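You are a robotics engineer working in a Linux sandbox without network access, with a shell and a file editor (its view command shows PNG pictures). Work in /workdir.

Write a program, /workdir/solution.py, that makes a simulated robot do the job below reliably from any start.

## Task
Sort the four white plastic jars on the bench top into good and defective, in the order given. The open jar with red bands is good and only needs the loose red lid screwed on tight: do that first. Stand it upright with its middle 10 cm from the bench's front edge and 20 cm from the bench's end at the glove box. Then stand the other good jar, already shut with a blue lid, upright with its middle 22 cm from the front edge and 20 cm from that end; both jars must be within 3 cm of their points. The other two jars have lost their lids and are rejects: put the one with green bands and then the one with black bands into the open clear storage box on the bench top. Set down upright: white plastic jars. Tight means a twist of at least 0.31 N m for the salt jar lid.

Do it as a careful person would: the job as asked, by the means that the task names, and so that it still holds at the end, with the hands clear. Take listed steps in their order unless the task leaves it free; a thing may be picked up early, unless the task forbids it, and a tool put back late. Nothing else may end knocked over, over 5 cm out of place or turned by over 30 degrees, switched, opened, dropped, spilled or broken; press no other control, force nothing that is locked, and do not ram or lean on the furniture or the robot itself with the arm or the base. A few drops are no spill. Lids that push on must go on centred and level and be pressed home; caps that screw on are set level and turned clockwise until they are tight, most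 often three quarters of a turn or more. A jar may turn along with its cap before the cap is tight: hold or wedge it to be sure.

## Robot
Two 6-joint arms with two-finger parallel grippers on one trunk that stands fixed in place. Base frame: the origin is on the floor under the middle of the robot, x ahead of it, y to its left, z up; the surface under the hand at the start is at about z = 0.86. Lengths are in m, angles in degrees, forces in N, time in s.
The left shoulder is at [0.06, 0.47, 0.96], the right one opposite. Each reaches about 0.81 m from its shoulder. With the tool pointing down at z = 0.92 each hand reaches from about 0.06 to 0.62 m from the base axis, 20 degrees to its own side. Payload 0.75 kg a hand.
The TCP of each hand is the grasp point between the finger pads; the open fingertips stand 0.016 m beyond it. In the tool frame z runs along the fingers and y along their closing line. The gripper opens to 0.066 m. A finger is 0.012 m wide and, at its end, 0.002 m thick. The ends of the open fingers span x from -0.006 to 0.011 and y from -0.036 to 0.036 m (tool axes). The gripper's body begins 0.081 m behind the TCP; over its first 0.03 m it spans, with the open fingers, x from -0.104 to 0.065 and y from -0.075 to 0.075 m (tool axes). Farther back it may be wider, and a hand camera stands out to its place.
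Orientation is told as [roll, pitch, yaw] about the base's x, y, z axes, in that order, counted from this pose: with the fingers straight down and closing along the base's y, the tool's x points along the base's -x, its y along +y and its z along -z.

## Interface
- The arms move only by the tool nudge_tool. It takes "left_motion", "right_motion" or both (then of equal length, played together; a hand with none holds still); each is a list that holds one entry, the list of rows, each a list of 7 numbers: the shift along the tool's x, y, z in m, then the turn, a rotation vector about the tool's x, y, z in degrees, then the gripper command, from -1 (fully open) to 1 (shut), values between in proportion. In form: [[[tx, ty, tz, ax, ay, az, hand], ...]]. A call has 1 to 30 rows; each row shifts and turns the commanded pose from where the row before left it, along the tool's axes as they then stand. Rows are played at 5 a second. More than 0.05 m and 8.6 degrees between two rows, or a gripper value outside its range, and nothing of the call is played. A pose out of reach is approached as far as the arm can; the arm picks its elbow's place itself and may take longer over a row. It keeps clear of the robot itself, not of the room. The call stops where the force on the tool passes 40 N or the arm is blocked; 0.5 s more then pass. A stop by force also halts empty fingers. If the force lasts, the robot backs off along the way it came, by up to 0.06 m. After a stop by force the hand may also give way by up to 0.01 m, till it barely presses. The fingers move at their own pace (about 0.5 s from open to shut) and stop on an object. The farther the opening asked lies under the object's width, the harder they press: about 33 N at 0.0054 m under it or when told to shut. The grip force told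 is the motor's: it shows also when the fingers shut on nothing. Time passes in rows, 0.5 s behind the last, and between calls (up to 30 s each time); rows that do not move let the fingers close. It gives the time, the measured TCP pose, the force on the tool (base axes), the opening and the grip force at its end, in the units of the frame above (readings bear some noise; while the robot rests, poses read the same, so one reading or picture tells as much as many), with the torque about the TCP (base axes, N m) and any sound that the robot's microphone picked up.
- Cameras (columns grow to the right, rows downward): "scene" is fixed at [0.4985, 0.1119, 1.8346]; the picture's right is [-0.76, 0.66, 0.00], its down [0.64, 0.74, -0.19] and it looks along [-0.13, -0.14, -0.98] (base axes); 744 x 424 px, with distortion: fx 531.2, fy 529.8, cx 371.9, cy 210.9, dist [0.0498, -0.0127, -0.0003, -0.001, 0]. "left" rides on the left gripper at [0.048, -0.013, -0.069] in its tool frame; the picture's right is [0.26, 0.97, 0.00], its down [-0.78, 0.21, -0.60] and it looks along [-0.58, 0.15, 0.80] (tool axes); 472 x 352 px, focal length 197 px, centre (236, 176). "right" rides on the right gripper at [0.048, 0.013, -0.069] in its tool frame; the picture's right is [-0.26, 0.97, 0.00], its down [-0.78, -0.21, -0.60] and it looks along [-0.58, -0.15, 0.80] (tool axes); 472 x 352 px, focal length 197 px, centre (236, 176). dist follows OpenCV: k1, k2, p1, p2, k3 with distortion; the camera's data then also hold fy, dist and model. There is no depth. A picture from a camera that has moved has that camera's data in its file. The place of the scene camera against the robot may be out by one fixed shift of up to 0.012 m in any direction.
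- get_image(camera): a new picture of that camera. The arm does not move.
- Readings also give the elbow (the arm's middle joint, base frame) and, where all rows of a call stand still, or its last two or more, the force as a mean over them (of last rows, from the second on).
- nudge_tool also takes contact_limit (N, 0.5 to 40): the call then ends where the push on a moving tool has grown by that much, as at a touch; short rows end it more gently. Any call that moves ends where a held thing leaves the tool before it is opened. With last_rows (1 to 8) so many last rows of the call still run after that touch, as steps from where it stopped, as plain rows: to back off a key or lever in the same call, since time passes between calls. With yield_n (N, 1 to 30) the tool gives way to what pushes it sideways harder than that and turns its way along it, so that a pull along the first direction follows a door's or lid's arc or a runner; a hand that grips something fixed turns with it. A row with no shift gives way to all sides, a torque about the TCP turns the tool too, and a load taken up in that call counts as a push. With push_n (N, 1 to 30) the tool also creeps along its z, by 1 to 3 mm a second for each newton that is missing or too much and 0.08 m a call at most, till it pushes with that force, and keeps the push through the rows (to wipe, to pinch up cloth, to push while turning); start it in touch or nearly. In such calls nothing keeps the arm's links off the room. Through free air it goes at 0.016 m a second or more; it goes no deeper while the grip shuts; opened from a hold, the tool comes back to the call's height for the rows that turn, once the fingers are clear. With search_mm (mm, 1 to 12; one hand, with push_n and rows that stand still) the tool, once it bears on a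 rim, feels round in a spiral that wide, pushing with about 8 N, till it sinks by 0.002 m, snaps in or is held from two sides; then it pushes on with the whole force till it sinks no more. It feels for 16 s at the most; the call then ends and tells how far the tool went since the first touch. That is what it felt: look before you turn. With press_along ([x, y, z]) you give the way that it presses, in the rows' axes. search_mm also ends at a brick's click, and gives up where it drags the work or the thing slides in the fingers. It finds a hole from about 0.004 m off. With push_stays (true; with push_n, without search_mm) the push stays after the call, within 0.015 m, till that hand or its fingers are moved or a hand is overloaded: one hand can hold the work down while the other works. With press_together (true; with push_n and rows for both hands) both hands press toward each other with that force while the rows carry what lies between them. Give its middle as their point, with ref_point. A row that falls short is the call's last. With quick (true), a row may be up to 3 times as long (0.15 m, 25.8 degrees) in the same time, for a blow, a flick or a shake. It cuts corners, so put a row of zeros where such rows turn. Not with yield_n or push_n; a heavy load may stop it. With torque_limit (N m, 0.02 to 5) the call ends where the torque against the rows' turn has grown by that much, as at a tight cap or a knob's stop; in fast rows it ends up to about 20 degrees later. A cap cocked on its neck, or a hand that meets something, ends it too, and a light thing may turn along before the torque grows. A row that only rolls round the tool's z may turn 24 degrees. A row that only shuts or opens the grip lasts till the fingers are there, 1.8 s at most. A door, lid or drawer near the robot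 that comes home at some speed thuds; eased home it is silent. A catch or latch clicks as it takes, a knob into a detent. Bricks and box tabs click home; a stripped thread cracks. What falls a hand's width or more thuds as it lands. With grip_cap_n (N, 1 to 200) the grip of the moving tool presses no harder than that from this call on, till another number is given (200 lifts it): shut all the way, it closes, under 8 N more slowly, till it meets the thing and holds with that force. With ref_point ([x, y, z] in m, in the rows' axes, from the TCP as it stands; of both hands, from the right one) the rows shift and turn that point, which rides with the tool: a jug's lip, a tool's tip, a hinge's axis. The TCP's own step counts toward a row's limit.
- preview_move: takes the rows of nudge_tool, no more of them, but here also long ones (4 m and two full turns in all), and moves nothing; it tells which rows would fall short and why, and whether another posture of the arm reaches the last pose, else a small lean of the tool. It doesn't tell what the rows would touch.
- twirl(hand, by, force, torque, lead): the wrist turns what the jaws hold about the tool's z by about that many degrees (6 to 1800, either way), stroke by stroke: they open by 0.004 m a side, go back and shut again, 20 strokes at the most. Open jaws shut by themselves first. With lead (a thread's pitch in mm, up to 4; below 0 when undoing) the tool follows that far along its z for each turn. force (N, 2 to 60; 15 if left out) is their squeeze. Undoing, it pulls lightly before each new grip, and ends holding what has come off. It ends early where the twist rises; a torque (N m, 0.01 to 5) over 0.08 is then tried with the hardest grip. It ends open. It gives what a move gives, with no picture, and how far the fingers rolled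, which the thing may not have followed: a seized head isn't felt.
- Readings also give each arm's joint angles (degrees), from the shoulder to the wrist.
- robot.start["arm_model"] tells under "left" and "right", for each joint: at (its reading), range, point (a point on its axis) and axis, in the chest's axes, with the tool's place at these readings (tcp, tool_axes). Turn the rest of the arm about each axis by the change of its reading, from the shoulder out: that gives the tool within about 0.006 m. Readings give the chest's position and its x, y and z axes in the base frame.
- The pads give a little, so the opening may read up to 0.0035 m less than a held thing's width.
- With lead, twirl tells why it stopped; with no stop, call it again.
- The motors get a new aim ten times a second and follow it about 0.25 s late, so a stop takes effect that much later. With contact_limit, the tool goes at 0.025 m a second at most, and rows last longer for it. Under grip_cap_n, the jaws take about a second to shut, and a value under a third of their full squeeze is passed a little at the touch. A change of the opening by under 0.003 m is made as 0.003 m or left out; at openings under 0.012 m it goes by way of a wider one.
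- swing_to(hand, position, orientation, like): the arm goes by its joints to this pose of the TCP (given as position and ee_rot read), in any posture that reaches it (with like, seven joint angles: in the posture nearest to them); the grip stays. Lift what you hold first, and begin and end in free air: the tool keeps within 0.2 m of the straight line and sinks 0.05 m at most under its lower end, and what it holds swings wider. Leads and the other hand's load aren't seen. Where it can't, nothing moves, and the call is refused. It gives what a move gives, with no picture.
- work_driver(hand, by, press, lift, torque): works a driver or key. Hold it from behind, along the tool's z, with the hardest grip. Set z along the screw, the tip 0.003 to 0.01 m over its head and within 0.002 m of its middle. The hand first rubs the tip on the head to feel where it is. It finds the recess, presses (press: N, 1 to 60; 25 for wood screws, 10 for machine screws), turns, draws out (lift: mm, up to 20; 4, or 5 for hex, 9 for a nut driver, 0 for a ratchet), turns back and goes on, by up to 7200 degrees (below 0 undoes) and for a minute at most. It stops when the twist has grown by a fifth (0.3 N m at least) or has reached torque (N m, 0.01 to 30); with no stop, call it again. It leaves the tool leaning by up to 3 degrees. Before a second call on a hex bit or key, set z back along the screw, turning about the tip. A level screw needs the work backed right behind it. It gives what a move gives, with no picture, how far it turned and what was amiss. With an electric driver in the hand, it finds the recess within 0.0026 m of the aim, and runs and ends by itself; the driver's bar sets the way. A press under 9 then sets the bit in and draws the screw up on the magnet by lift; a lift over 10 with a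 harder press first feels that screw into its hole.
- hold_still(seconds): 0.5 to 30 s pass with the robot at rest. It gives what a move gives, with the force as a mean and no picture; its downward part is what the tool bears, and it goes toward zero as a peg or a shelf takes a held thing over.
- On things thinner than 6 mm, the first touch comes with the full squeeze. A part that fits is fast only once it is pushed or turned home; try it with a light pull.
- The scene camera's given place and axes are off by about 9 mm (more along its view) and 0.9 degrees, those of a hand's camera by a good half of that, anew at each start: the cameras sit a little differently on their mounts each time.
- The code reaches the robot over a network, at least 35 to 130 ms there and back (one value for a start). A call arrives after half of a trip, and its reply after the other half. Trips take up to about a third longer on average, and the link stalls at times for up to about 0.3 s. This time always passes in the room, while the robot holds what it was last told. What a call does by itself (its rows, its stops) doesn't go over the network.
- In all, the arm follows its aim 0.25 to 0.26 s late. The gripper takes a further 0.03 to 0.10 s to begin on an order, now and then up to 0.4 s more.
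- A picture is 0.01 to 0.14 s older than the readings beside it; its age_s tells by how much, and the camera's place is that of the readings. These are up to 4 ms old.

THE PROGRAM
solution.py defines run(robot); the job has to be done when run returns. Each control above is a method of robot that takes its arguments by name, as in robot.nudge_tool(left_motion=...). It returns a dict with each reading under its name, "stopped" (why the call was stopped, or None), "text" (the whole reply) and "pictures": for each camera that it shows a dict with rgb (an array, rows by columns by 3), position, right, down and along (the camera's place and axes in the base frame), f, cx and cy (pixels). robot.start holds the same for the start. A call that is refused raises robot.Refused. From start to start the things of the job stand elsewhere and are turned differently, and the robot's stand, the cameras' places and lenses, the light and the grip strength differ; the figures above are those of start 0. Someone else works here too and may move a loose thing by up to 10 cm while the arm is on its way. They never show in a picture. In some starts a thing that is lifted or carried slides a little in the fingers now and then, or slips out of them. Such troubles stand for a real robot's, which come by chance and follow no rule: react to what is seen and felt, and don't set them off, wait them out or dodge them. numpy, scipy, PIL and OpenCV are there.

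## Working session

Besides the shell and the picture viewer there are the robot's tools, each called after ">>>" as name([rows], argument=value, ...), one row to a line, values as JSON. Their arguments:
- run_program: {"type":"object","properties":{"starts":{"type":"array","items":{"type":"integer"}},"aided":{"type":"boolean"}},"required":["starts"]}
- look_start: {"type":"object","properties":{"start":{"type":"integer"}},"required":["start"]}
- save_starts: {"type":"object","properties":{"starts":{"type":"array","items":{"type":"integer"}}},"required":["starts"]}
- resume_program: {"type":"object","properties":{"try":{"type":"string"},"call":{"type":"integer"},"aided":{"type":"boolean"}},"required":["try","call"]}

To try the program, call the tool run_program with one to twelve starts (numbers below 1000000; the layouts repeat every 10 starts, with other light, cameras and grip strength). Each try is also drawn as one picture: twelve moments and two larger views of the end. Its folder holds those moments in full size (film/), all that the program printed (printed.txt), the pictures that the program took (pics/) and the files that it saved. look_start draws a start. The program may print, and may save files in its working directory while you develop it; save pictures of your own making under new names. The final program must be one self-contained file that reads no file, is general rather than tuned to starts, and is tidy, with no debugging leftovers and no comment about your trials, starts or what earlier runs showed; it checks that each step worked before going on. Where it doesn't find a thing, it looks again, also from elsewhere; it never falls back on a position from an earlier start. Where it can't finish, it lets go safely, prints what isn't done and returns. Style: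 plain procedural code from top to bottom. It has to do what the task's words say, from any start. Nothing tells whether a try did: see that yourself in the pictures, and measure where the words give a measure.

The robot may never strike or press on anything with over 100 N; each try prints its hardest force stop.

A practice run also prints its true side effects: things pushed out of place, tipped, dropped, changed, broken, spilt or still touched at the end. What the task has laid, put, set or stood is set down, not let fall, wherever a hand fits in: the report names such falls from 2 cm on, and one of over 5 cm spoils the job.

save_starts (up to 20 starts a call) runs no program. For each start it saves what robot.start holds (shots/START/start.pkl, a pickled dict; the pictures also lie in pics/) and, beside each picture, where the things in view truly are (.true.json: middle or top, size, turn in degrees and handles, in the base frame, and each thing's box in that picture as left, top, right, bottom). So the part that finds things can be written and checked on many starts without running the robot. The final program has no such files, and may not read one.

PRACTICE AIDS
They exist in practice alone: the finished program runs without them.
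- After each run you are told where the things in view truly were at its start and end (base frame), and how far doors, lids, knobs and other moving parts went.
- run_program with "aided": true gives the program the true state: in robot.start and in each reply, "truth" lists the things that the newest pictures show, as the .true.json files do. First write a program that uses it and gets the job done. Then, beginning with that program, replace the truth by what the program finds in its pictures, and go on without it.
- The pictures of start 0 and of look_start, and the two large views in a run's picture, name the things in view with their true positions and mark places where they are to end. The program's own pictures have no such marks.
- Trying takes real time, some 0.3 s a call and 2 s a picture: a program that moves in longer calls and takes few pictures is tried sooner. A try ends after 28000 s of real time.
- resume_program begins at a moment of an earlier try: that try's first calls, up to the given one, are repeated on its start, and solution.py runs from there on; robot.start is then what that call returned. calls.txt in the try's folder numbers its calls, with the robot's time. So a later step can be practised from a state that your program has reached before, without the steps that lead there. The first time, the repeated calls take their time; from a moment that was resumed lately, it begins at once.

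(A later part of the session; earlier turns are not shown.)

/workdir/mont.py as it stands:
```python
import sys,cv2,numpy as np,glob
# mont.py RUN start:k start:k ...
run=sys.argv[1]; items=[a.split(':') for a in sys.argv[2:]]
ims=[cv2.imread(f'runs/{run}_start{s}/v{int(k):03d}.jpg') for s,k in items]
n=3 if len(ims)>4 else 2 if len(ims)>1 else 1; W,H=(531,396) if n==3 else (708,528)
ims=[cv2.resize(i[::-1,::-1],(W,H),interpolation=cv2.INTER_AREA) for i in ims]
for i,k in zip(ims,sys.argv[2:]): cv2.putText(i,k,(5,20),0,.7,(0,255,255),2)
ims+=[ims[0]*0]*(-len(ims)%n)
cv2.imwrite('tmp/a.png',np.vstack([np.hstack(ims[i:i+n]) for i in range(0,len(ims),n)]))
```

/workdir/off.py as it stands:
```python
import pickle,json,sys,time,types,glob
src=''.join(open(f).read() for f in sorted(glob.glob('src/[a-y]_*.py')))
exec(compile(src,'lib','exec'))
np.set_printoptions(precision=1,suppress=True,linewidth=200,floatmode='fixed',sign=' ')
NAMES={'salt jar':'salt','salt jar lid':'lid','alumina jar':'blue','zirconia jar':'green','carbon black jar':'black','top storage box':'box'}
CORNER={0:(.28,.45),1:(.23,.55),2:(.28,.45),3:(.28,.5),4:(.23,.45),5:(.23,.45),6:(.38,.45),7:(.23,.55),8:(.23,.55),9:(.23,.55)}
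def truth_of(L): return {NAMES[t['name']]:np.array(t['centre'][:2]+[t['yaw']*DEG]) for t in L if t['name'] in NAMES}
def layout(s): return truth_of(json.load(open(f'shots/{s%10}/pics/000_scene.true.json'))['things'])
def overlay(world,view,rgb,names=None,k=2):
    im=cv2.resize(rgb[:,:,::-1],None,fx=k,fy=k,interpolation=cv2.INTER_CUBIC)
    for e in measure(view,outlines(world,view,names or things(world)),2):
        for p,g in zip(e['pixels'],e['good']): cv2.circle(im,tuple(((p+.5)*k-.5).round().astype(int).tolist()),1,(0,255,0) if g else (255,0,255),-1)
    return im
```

```bash
cd /workdir; for s in 101 102 103 104; do echo == $s; grep -v -E "settle|play" runs/012_start$s/dbg.txt | grep -m1 -B9 "put_down Lost('black')" | cut -c1-190; done; echo; for s in 104 105; do echo == $s; grep -v -E "settle|play" runs/012_start$s/dbg.txt | grep  -B6 "has been moved" | cut -c1-190; done
```

```text
== 101
  v092 352.8s right held {'black': 0.78}
   held black 0.78 [ -1.8   1.0 -92.7   0.6  -1.1  -0.0] open 43.6
  v093 352.8s right  {'green': 0.73, 'box': 0.96}
  v094 355.9s right held {'black': 0.69}
   held black 0.69 [ -1.7   1.3 -92.8   0.7  -1.1  -0.0] open 43.6
  v095 355.9s right  {'box': 0.3}
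   search box old 0.51 new 0.30 [ 350.8 -296.0] [ 348.0 -335.3] 
> back_off 357.5s ['right']
  v096 360.4s right  {'blue': 0.55, 'black': 0.22, 'box': 0.97}
!! put_down Lost('black') 360.4s None r [ 374.9 -329.5 1030.7] q6 -32 F [ 0.5 -1.2 -8.6] T [  7.0 -30.0   5.0] o 65.6 g 0
== 102
  v065 275.8s scene  {'salt': 0.95, 'blue': 0.9, 'box': 0.92}
  v066 275.8s right held {'black': 0.63}
   held black 0.63 [  5.2   0.5 -91.3   0.2  -5.3   0.0] open 45.5
  v067 275.8s right  {'box': 0.99}
  v068 278.9s right held {'black': 0.57}
   held black 0.57 [  5.2   0.5 -91.3   0.2  -5.2   0.0] open 45.5
  v069 278.9s right  {'box': 0.91}
> back_off 280.3s ['right']
  v070 284.1s right  {'black': 0.4, 'box': 0.96}
!! put_down Lost('black') 284.1s None r [ 409.0 -440.4 1026.9] q6 -22 F [ 0.3 -0.7 -9.6] T [ 14.0 -32.0   6.0] o 65.5 g 0
== 103
  v073 319.7s right  {'salt': 0.0, 'blue': 0.96, 'box': 0.66}
   search salt old 0.51 new 0.54 [ 383.5  292.9] [ 376.5  304.5] 
  v074 323.2s right held {'black': 0.78}
   held black 0.78 [ -1.6   1.5 -93.5   1.1  -1.6   0.0] open 44.0
  v075 323.2s right  {'salt': 0.0, 'green': 0.25, 'box': 0.44}
   search salt old 0.58 new 0.67 [ 383.5  292.9] [ 375.5  305.0] MOVED?
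   search box old 0.27 new 0.25 [ 390.4 -306.3] [ 324.0 -370.0] 
> back_off 325.0s ['right']
  v076 328.0s right  {'salt': 0.94, 'blue': 0.97, 'green': 1.0, 'black': 0.25, 'box': 0.7}
!! put_down Lost('black') 328.0s None r [ 352.6 -312.7 1031.2] q6 -40 F [-1.2 -0.5 -8.7] T [  6.0 -36.0   0.0] o 66.0 g 0
== 104
  v066 293.6s right held {'black': 0.43}
   held black 0.43 [ -1.4  -0.0 -92.5   0.1  -0.4  -0.0] open 44.5
  v067 293.6s right  {'blue': 0.03, 'green': 1.0, 'box': 1.0}
   search blue old 0.60 new 0.65 [ 454.5  243.5] [ 453.5  252.0] MOVED?
  v068 299.1s right held {'black': 0.34}
   held black 0.34 [ -1.4   0.0 -92.5   0.1  -0.4  -0.0] open 44.5
  v069 299.1s right  {'box': 0.72}
> back_off 300.6s ['right']
  v070 304.6s right  {'blue': 0.7, 'black': 0.31, 'box': 0.99}
!! put_down Lost('black') 304.6s None r [ 356.3 -412.3 1028.8] q6 -47 F [-1.0 -1.7 -9.3] T [ 15.0 -38.0   1.0] o 65.6 g 0

== 104
> pick_up 214.5s ('green', 'right', 15, np.int64(1), 30)
  v040 220.8s right  {'green': 0.95}
  v041 222.4s right  {'green': 0.05}
   search green old 0.12 new 0.82 [ 501.1 -113.0] [538.5 -63.0] MOVED?
  v042 222.4s right  {'green': 1.0}
  v043 222.4s scene  {}
!! pick_up Trouble('the jar with green bands has been moved') 222.4s None r [ 494.0 -117.5  993.2] q6 11 F [ 4.6  3.8  7.6] T [-22.0  39.0  -1.0] o 65.9 g 0
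--
  v044 225.9s scene  {'salt': 0.97, 'blue': 1.0, 'box': 0.98}
> pick_up 225.9s ('green', 'right', 30, np.int64(1), 30)
  v045 229.7s right  {'green': 0.09}
   search green old 0.30 new 0.91 [538.3 -61.5] [554.0 -38.0] MOVED?
  v046 229.7s right  {'green': 1.0}
  v047 229.7s scene  {}
!! pick_up Trouble('the jar with green bands has been moved') 229.7s None r [ 502.9  -80.6 1023.1] q6 16 F [-15.2 -14.5  -5.5] T [-21.0  40.0  -1.0] o 65.9 g 0
== 105
> pick_up 229.5s ('green', 'right', 30, np.int64(1), 40)
  v062 235.5s right  {'green': 1.0}
  v063 237.9s right  {'green': 0.03}
   search green old 0.05 new 1.03 [579.1 -79.9] [620.0 -26.0] MOVED?
  v064 237.9s right  {'green': 1.0}
  v065 237.9s scene  {'green': 0.93}
!! pick_up Trouble('the jar with green bands has been moved') 237.9s None r [564.4 -92.7 987.6] q6 -0 F [-23.3 -17.2  -7.0] T [ 20.0 -22.0   0.0] o 66.0 g 0
```

```bash
cd /workdir && grep -v -E "play" runs/012_start105/dbg.txt | awk '/> pick_up.*salt/{f=1} f' | cut -c1-230 | grep -v "scene" | head -150
```

```text
> pick_up 139.5s ('salt', 'left', 0, np.int64(1), -40)
  v016 147.5s left  {'salt': 0.88, 'blue': 0.96, 'green': 0.88}
  settle left [ 0.8  0.8  2.3] -> [ 0.4 -0.9 -0.7] 1.9s [-0.1  0.4 -0.4  0.2  0.2  0.1]
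  v017 150.8s left  {'salt': 0.85, 'blue': 0.9, 'green': 0.86}
  settle left [-1.7  0.1 -0.9] -> [-0.7 -0.2 -1.1] 0.9s [-0.1  0.2 -0.1  0.2  0.2 -0.2]
  settle left [ 0.0 -0.7 -4.0] -> [ 0.0 -0.7 -4.0] 0.0s [-0.0  0.6 -0.2 -0.1  0.1 -0.1]
> put_down 155.8s [array([ 330.0,  242.0,  860.0])]
  v019 155.8s left held {'salt': 0.69}
   held salt 0.69 [   4.1   -0.3 -100.8   -0.5   -4.0   -0.0] open 49.3
  v020 155.8s left  {'blue': 0.84, 'green': 0.75}
  settle left [ 0.4 -0.3 -0.6] -> [ 0.4 -0.3 -0.6] 0.0s [-0.1  0.3 -0.3  0.1  0.2 -0.2]
  v022 161.2s left held {'salt': 0.73}
   held salt 0.73 [   4.5   -0.5 -100.9   -0.7   -4.2   -0.0] open 49.0
  v023 161.2s left  {'blue': 0.84, 'green': 0.83}
  settle left [ 1.2 -0.9 -0.7] -> [ 1.2 -0.9 -0.7] 0.0s [ 0.0  0.5 -0.4 -0.0  0.2 -0.1]
  v024 162.4s left held {'salt': 0.71}
   held salt 0.71 [   4.5   -0.6 -100.9   -0.8   -4.2    0.0] open 49.0
  v025 162.4s left  {'blue': 0.85, 'green': 0.84}
  settle left [ 1.2 -0.5  1.0] -> [ 1.2 -0.5  1.0] 0.0s [ 0.1  0.5 -0.8  0.0  0.8 -0.1]
> back_off 163.6s ['left']
  v026 167.4s left  {'salt': 0.91, 'blue': 0.9, 'green': 0.76}
> free_hands 167.4s []
> pick_up 168.9s ('salt', 'left', 0, np.int64(1), -40)
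  v028 170.5s left  {'salt': 0.87, 'blue': 0.91, 'green': 0.78}
  settle left [ 0.7 -0.5  0.1] -> [ 0.7 -0.5  0.1] 0.0s [-0.1 -0.0 -0.0  0.2 -0.2 -0.1]
  v029 171.9s left  {'salt': 0.93, 'blue': 0.92, 'green': 0.77}
  settle left [ 0.6  0.4  0.4] -> [ 0.6  0.4  0.4] 0.0s [ 0.0 -0.1  0.1  0.1 -0.2 -0.1]
  settle left [ 0.9 -0.4  0.4] -> [ 0.9 -0.4  0.4] 0.0s [ 0.0  0.0 -0.1  0.1 -0.1  0.1]
> put_down 175.8s [array([ 330.0,  242.0,  860.0])]
  v031 175.8s left held {'salt': 0.96}
   held salt 0.96 [ -3.4   0.0 -91.9  -0.0  -0.1   0.0] open 48.6
  v032 175.8s left  {'blue': 0.91, 'green': 0.61}
  settle left [ 0.0 -0.3 -0.2] -> [ 0.0 -0.3 -0.2] 0.0s [-0.1 -0.0  0.1  0.0 -0.2  0.0]
  v034 178.3s left held {'salt': 0.95}
   held salt 0.95 [ -3.4   0.1 -91.9  -0.0  -0.1   0.0] open 48.6
  v035 178.3s left  {'blue': 0.89, 'green': 0.9}
  settle left [-0.0 -0.2  0.3] -> [-0.0 -0.2  0.3] 0.0s [-0.1 -0.2  0.2  0.1 -0.3 -0.2]
  v036 179.6s left held {'salt': 0.95}
   held salt 0.95 [ -3.4   0.0 -91.9  -0.0  -0.1   0.0] open 48.6
  v037 179.6s left  {'blue': 0.87, 'green': 0.95}
  settle left [ 0.2 -0.3  1.5] -> [ 0.2 -0.3  1.5] 0.0s [-0.1 -0.3  0.1  0.1 -0.2 -0.1]
> back_off 180.9s ['left']
  v038 185.2s left  {'salt': 0.92, 'blue': 0.89, 'green': 0.79}
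> pick_up 185.2s ('blue', 'left', 72, np.int64(1), 20)
  v039 188.5s left  {'blue': 0.73}
  settle left [-1.0 -0.3 -0.5] -> [-1.0 -0.3 -0.5] 0.0s [-0.1 -0.2  0.3 -0.4 -0.1 -0.2]
  v040 189.9s left  {'blue': 0.65}
  settle left [-0.9 -0.1  0.7] -> [-0.9 -0.1  0.7] 0.0s [-0.0 -0.4  0.4 -0.5 -0.2 -0.2]
  settle left [-0.8  0.7 -3.0] -> [-0.8  0.7 -3.0] 0.0s [ 0.0  0.0  0.2 -0.5  0.1 -0.1]
> put_down 193.7s [array([ 450.0,  242.0,  860.0])]
  v042 193.7s left held {'blue': 0.75}
   held blue 0.75 [  3.6   0.1 -92.6   0.2   2.1  -0.0] open 49.3
  v043 193.7s left  {}
  settle left [-0.2  0.7 -2.1] -> [-0.2  0.7 -2.1] 0.0s [ 0.1 -0.2  0.4 -0.5 -0.5 -0.1]
  v045 200.0s left held {'blue': 0.64}
   held blue 0.64 [  3.5   0.1 -92.6   0.2   2.1  -0.0] open 49.3
  v046 200.0s left  {}
  settle left [ 0.4  0.1 -2.8] -> [ 0.4  0.1 -2.8] 0.0s [ 0.0  0.1  0.2 -0.2 -0.5 -0.3]
  v047 201.2s left held {'blue': 0.65}
   held blue 0.65 [  3.5   0.1 -92.6   0.2   2.1  -0.0] open 49.3
  v048 201.2s left  {}
  settle left [ 0.3 -0.6  1.2] -> [ 0.3 -0.6  1.2] 0.0s [ 0.0 -0.2 -0.2 -0.2 -0.1  0.2]
> back_off 202.4s ['left']
  v049 206.1s left  {'salt': 0.55, 'blue': 0.6}
> free_hands 206.1s []
> back_off 206.1s ['left']
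> pick_up 212.8s ('blue', 'left', 0, np.int64(1), -30)
  v051 215.4s left  {'blue': 0.83}
  settle left [ 0.6  0.4  0.7] -> [ 0.6  0.4  0.7] 0.0s [-0.0 -0.1 -0.0  0.2 -0.1 -0.1]
  v052 216.9s left  {'blue': 0.87}
  settle left [ 0.1  0.7  0.4] -> [ 0.1  0.7  0.4] 0.0s [ 0.0 -0.2  0.2  0.1 -0.2 -0.1]
  settle left [ 1.2  0.5 -0.8] -> [ 1.2  0.5 -0.8] 0.0s [ 0.1  0.1 -0.0  0.1 -0.2 -0.1]
> put_down 220.9s [array([ 450.0,  242.0,  860.0])]
  v054 220.9s left held {'blue': 0.86}
   held blue 0.86 [ -2.8  -0.3 -92.1   0.2  -0.3   0.0] open 48.6
  v055 220.9s left  {}
  settle left [ 0.2  0.0  0.4] -> [ 0.2  0.0  0.4] 0.0s [-0.0 -0.3  0.3  0.1 -0.4  0.0]
  v057 223.5s left held {'blue': 0.91}
   held blue 0.91 [ -2.8  -0.4 -92.0   0.0  -0.3   0.0] open 48.6
  v058 223.5s left  {}
  settle left [ 0.5  1.4  1.9] -> [ 0.5  1.4  1.9] 0.0s [ 0.1 -0.3  0.1  0.2 -0.0  0.1]
  v059 224.9s left held {'blue': 0.88}
   held blue 0.88 [ -2.8  -0.4 -92.0  -0.1  -0.2   0.0] open 48.6
  v060 224.9s left  {}
  settle left [ 1.0  1.5  1.5] -> [ 1.0  1.5  1.5] 0.0s [ 0.1 -0.1 -0.1  0.2  0.1 -0.0]
> back_off 226.2s ['left']
  v061 229.5s left  {'blue': 0.91}
> pick_up 229.5s ('green', 'right', 30, np.int64(1), 40)
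  v062 235.5s right  {'green': 1.0}
  settle right [-1.1 -1.3  1.7] -> [ 1.0 -0.1 -0.8] 1.0s [-0.1  0.1  0.1  0.1 -0.3  0.0]
  v063 237.9s right  {'green': 0.03}
   search green old 0.05 new 1.03 [579.1 -79.9] [620.0 -26.0] MOVED?
  v064 237.9s right  {'green': 1.0}
!! pick_up Trouble('the jar with green bands has been moved') 237.9s None r [564.4 -92.7 987.6] q6 -0 F [-23.3 -17.2  -7.0] T [ 20.0 -22.0   0.0] o 66.0 g 0
> free_hands 237.9s []
> back_off 237.9s ['right']
> pick_up 243.8s ('green', 'right', 45, np.int64(1), 40)
  v067 247.6s right  {'green': 1.0}
  settle right [-0.6 -0.9  0.7] -> [-0.6 -0.9  0.7] 0.0s [-0.0 -0.3  0.3  0.1  0.0 -0.1]
  v068 249.0s right  {'green': 1.0}
  settle right [ 0.6 -1.6  0.1] -> [ 0.4  0.4  1.0] 1.0s [ 0.1  0.2 -0.6 -0.3  0.3  0.3]
  settle right [-0.3 -0.0 -1.3] -> [-0.3 -0.0 -1.3] 0.0s [ 0.1 -0.0  0.3 -0.3 -0.1  0.1]
> put_down 254.1s ['box']
   search box old 0.46 new 0.68 [ 378.2 -322.3] [ 370.7 -324.7] MOVED?
  v071 254.1s right held {'green': 1.0}
   held green 1.00 [   3.0    0.5 -115.5    0.4   -0.0   -0.0] open 44.2
  v072 254.1s right  {}
STOP nudge_tool 256.7s stopped in row 1 (right hand): the held thing left the tool; the commanded pose is now the measured one r [616.9 -27.6 974.0] q6 1 F [-20.3 -17.0  -7.2] T [ 28.0 -21.0   0.0] o 0.0 g 19
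!! put_down Trouble('the right hand was stopped: stopped in row 1 (right hand): the held thing left the tool; the commanded pose is now the measured one') 256.7s stopped in row 1 (right hand): the held thing left the tool; the com
> free_hands 256.7s []
> back_off 256.7s ['right']
STOP nudge_tool 259.3s stopped in row 3 (right hand): the force on the tool passed its limit at 40 N (the readings are from after the stop); the commanded pose is now the measured one r [610.8 -32.4 976.8] q6 1 F [-27.1 -22.4  -6.
   search box old 0.52 new 0.57 [ 368.5 -323.7] [ 369.3 -326.0] 
> survey 262.1s []
  v075 264.8s left  {'salt': 0.95, 'blue': 1.0, 'green': 0.92}
  v076 266.6s left  {'salt': 0.79, 'blue': 0.94, 'green': 0.91, 'black': 0.83, 'box': 0.14}
  v077 269.9s left  {'salt': 1.0, 'blue': 0.98, 'black': 1.0}
  v078 273.2s left  {'salt': 0.9, 'blue': 0.95, 'green': 0.89, 'black': 0.86, 'box': 0.03}
  v079 276.5s left  {'salt': 0.95}
  v080 281.0s right  {'salt': 1.0, 'green': 0.97, 'black': 0.96, 'box': 0.08}
  v081 282.9s right  {'salt': 0.24, 'blue': 0.95, 'green': 0.91, 'black': 1.0, 'box': 0.1}
  v082 286.1s right  {'blue': 0.98, 'green': 0.83, 'black': 0.94, 'box': 0.16}
  v083 289.5s right  {'blue': 1.0, 'green': 0.95, 'black': 0.91, 'box': 0.0}
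> pick_up 291.1s ('green', 'right', 45, np.int64(1), 40)
  v084 294.6s right  {'green': 1.0}
  settle right [ 0.8 -0.9  1.0] -> [-0.1  1.0  0.7] 1.0s [ 0.1  0.1 -0.3 -0.2  0.2  0.5]
  v085 297.1s right  {'green': 0.94}
STOP nudge_tool 301.7s stopped in row 2 (right hand): the force on the tool passed its limit at 40 N (the readings are from after the stop); the commanded pose is now the measured one r [614.6 -26.4 948.2] q6 2 F [-19.8 -14.6  -4.
  settle right [-1.0 -0.9 -0.6] -> [ 0.0  0.0  0.0] 3.0s [ 0.0  0.0  0.0  0.0  0.0  0.0]
  settle right [-0.5  0.7 -1.6] -> [-0.5  0.7 -1.6] 0.0s [-0.0  0.0  0.2  0.5 -0.2  0.0]
> put_down 304.0s ['box']
  v087 304.0s right held {'green': 1.0}
   held green 1.00 [  3.1   0.4 -88.0   0.1  -0.2   0.0] open 47.9
  v088 304.0s right  {}
  settle right [ 0.5  1.3 -3.8] -> [ 0.5  1.3 -3.8] 0.0s [-0.1  0.4  0.2  0.2 -0.5  0.2]
  v090 313.8s right held {'green': 0.33}
   held green 0.33 [  3.1   0.4 -88.0   0.1  -0.2   0.0] open 42.8
  v091 313.8s right  {'box': 0.0}
   search box old 0.49 new 0.58 [ 368.8 -323.8] [ 372.0 -326.0] 
  settle right [ 0.1 -0.2 -4.0] -> [-0.6  0.2 -1.6] 0.9s [ 0.2  0.3 -0.0  0.0  0.3  0.1]
  v092 318.0s right held {'green': 0.47}
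   held green 0.47 [  3.1   0.4 -88.0   0.1  -0.2   0.0] open 42.8
  v093 318.0s right  {}
STOP nudge_tool 321.6s stopped in row 2 (right hand): the force on the tool passed its limit at 42 N (the readings are from after the stop); the commanded pose is now the measured one r [ 387.4 -280.1  959.3] q6 108 F [ 0.3 -0.7  
  settle right [ 2.3  1.9  7.3] -> [ 0.0  0.0  0.0] 2.2s [ 0.0  0.0  0.0  0.0  0.0  0.0]
!! put_down Trouble('the jar with green bands does not go all the way down') 321.6s stopped in row 2 (right hand): the force on the tool passed its limit at 42 N (the readings are from after the stop); the commanded pose is now th
> free_hands 321.6s []
> put_down 321.6s [array([ 290.0, -158.0,  860.0])]
  v095 321.6s right held {'green': 0.34}
   held green 0.34 [  3.1   0.4 -88.0   0.1  -0.2   0.0] open 43.2
```

```bash
cd /workdir && python3 mont.py 012 105:19 105:24 105:26 105:42 105:47 105:49 105:71 105:87 105:92
```

```text
(no output)
```

View /workdir/tmp/a.png

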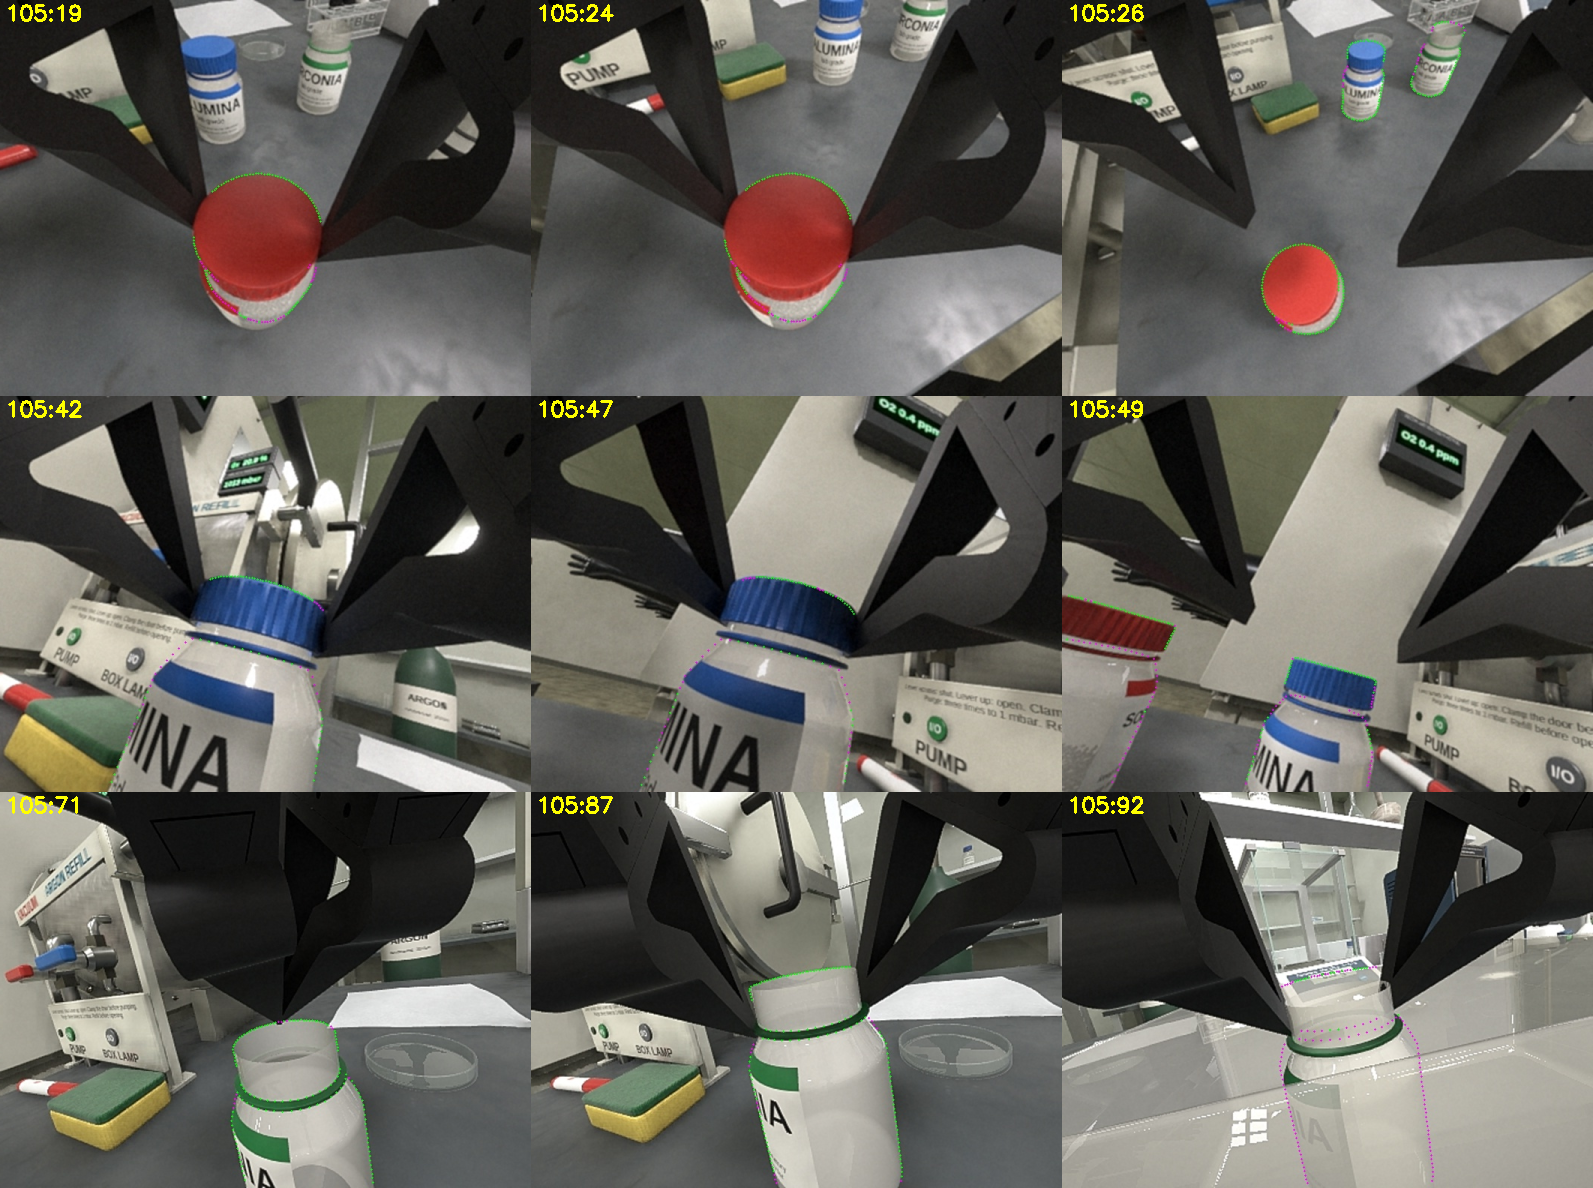

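```bash
cd /workdir && python3 mont.py 012 101:96 102:70 103:76 104:70 102:66 104:68 103:75 101:95 104:67
```

```text
(no output)
```

View /workdir/tmp/a.png

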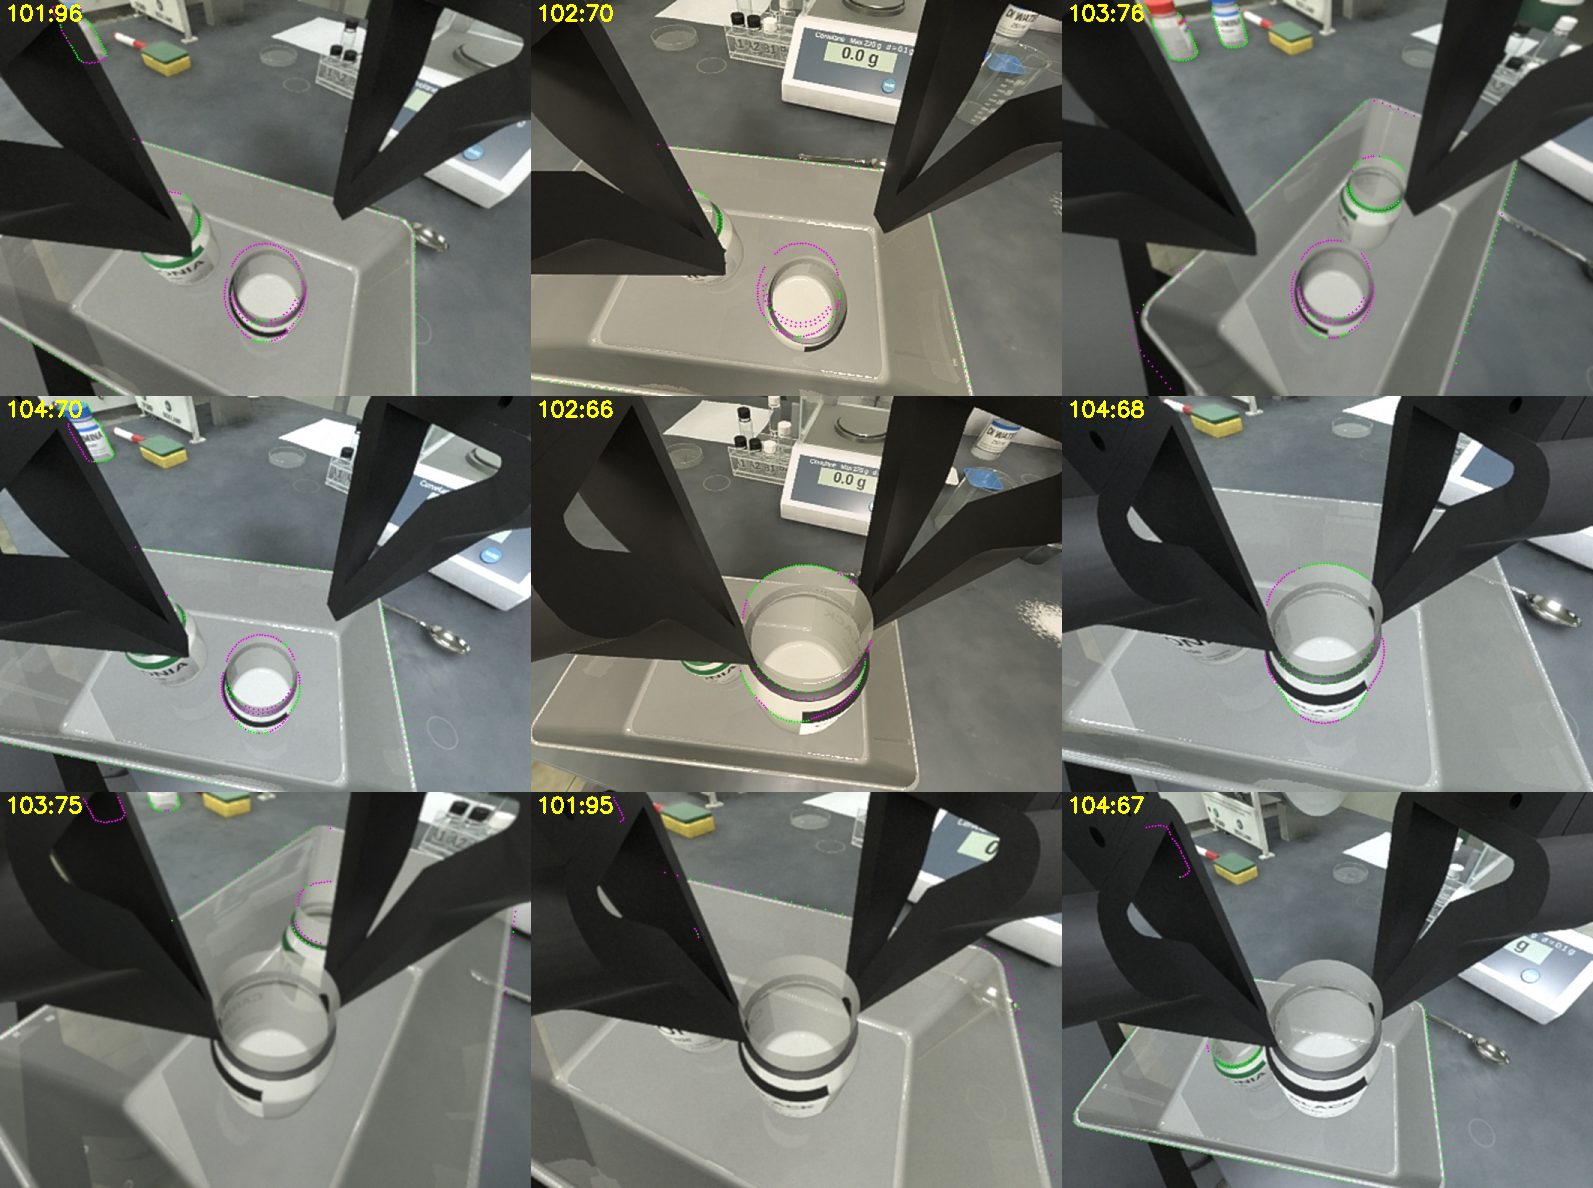

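```bash
cd /workdir
grep -v -E "play|settle" runs/012_start108/dbg.txt | awk '/> pick_up.*green/{f=1} f' | cut -c1-230 | grep -v "scene" | head -75; cat t7.py
```

```text
> pick_up 191.3s ('green', 'left', 45, np.int64(1), -40)
  v038 201.8s left  {'green': 1.0}
  v039 203.2s left  {'green': 0.95}
> put_down 208.4s [array([ 306.0,   48.0,  860.0])]
  v041 208.4s left held {'green': 0.95}
   held green 0.95 [  2.8   0.9 -94.3   0.5  -0.8   0.0] open 44.0
  v042 208.4s left  {}
!! put_down Trouble('no way to carry the jar with green bands') 208.4s None l [ 621.1   17.9  973.6] q6 1 F [-25.9  20.6  -4.9] T [-18.0 -40.0   4.0] o 44.0 g 32
> free_hands 208.4s []
> put_down 208.4s [array([ 446.0,  108.0,  860.0])]
  v044 208.4s left held {'green': 0.86}
   held green 0.86 [  2.9   1.0 -94.3   0.5  -0.8   0.0] open 44.0
  v045 208.4s left  {}
!! put_down Trouble('no way to carry the jar with green bands') 208.4s None l [ 621.1   17.9  973.6] q6 1 F [-25.9  20.6  -4.9] T [-18.0 -40.0   4.0] o 44.0 g 32
> put_down 208.4s [array([ 386.0,   88.0,  860.0])]
  v047 208.4s left held {'green': 0.9}
   held green 0.90 [  2.9   1.0 -94.3   0.5  -0.8   0.0] open 44.0
  v048 208.4s left  {}
!! put_down Trouble('no way to carry the jar with green bands') 208.4s None l [ 621.1   17.9  973.6] q6 1 F [-25.9  20.6  -4.9] T [-18.0 -40.0   4.0] o 44.0 g 32
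> put_down 208.4s [array([ 386.0,  148.0,  860.0])]
  v050 208.4s left held {'green': 0.81}
   held green 0.81 [  2.9   1.0 -94.3   0.5  -0.8   0.0] open 44.0
  v051 208.4s left  {}
!! put_down Trouble('no way to carry the jar with green bands') 208.4s None l [ 621.1   17.9  973.6] q6 1 F [-25.9  20.6  -4.9] T [-18.0 -40.0   4.0] o 44.0 g 32
> put_down 208.4s [array([346.0, -32.0, 860.0])]
  v053 208.4s left held {'green': 0.86}
   held green 0.86 [  2.9   1.0 -94.3   0.5  -0.8   0.0] open 44.0
  v054 208.4s left  {}
!! put_down Trouble('no way to carry the jar with green bands') 208.4s None l [ 621.1   17.9  973.6] q6 1 F [-25.9  20.6  -4.9] T [-18.0 -40.0   4.0] o 44.0 g 32
> put_down 208.4s [array([ 326.0,    8.0,  860.0])]
  v056 208.4s left held {'green': 0.86}
   held green 0.86 [  2.9   1.0 -94.3   0.5  -0.8   0.0] open 44.0
  v057 208.4s left  {}
!! put_down Trouble('no way to carry the jar with green bands') 208.4s None l [ 621.1   17.9  973.6] q6 1 F [-25.9  20.6  -4.9] T [-18.0 -40.0   4.0] o 44.0 g 32
> put_down 208.4s [array([ 386.0,  208.0,  860.0])]
  v059 208.4s left held {'green': 0.86}
   held green 0.86 [  2.9   1.0 -94.3   0.5  -0.8   0.0] open 44.0
  v060 208.4s left  {}
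!! put_down Trouble('no way to carry the jar with green bands') 208.4s None l [ 621.1   17.9  973.6] q6 1 F [-25.9  20.6  -4.9] T [-18.0 -40.0   4.0] o 44.0 g 32
STOP nudge_tool 214.6s stopped in row 2 (left hand): the force on the tool changed by as much as was asked; the commanded pose now lies on the row's line, as far along as the tool got l [ 621.1   17.9  959.6] q6 1 F [-13.7  11.5  
> back_off 214.6s ['left']
> survey 220.3s []
  v063 223.7s left  {'salt': 0.96, 'green': 0.93, 'box': 0.89}
  v064 225.4s left  {'salt': 0.64, 'blue': 0.98, 'green': 0.92, 'black': 0.89}
  v065 227.2s left  {'blue': 0.99, 'green': 0.87, 'black': 0.95}
  v066 230.4s left  {'salt': 0.95, 'blue': 0.97}
  v067 235.7s right  {'green': 1.0, 'black': 0.95, 'box': 1.0}
  v068 237.6s right  {'salt': 0.98, 'blue': 1.0, 'black': 0.95, 'box': 1.0}
  v069 240.8s right  {'blue': 0.97, 'green': 0.73, 'black': 0.91, 'box': 1.0}
  v070 244.0s right  {'salt': 0.78, 'blue': 1.0, 'green': 0.96, 'black': 0.97, 'box': 1.0}
> pick_up 245.6s ('green', 'left', 45, np.int64(1), -40)
  v071 254.1s left  {'green': 1.0}
  v072 255.6s left  {'green': 0.95}
> put_down 263.1s [array([286.0, -12.0, 860.0])]
  v074 263.1s left held {'green': 0.9}
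   held green 0.90 [  4.0   1.4 -94.6   0.8  -1.1   0.0] open 44.0
  v075 263.1s left  {}
!! put_down Trouble('no way to carry the jar with green bands') 263.1s None l [ 619.4   17.6  976.8] q6 1 F [-13.3  11.2  -2.8] T [-13.0  -8.0  -2.0] o 44.0 g 33
> free_hands 263.1s []
> put_down 263.1s [array([ 446.0,  108.0,  860.0])]
  v077 263.1s left held {'green': 0.9}
   held green 0.90 [  4.1   1.6 -94.6   0.9  -1.1   0.0] open 44.0
  v078 263.1s left  {}
!! put_down Trouble('no way to carry the jar with green bands') 263.1s None l [ 619.4   17.6  976.8] q6 1 F [-13.3  11.2  -2.8] T [-13.0  -8.0  -2.0] o 44.0 g 33
> put_down 263.1s [array([ 386.0,   88.0,  860.0])]
  v080 263.1s left held {'green': 0.9}
   held green 0.90 [  4.1   1.6 -94.6   0.9  -1.1   0.0] open 44.0
  v081 263.1s left  {}
!! put_down Trouble('no way to carry the jar with green bands') 263.1s None l [ 619.4   17.6  976.8] q6 1 F [-13.3  11.2  -2.8] T [-13.0  -8.0  -2.0] o 44.0 g 33
> put_down 263.1s [array([ 386.0,  148.0,  860.0])]
  v083 263.1s left held {'green': 0.9}
   held green 0.90 [  4.1   1.6 -94.6   1.0  -1.1   0.0] open 44.0
  v084 263.1s left  {}
!! put_down Trouble('no way to carry the jar with green bands') 263.1s None l [ 619.4   17.6  976.8] q6 1 F [-13.3  11.2  -2.8] T [-13.0  -8.0  -2.0] o 44.0 g 33
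> put_down 263.1s [array([346.0, -32.0, 860.0])]
exec(open('off.py').read())
def show(p,t0): print('      ',p['hand'],'tilt %d bend %d head %d->%d'%(round(TILTS[p['pick'][0]]/DEG),BENDS[p['pick'][1]],round(HEADINGS[p['pick'][2]]/DEG),round(HEADINGS[p['put'][2]]/DEG)),'cost %.2f'%p['cost'],p['target']*1e3,'lift %.0f'%((p['feet'][:,2].max()-BENCH_Z)*1e3),'gap %.0f'%(clearance(w,p['hand'],p['path'],(n,)).min()*1e3),'half' if 'halfway' in p else '','%.1fs'%(time.time()-t0))
for s in map(int,sys.argv[1:]):
    w=pickle.load(open(f'tmp/w{s}.pkl','rb')); w['slot'].pop('lid'); print(s)
    for n in JARS:
        for k in range(3):
            tg=[np.r_[to_base(w,[.1 if n=='salt' else .22,-.2]),BENCH_Z]] if n in('salt','blue') else box_spots(w,n)
            t0=time.time()
            try: p=plan_next_move(w,n,tg)
            except Trouble as e: print('   FAIL',e); break
            print('  ',n,end=''); show(p,t0); note_place(w,n,p['target'])
            if 'halfway' not in p: break
```

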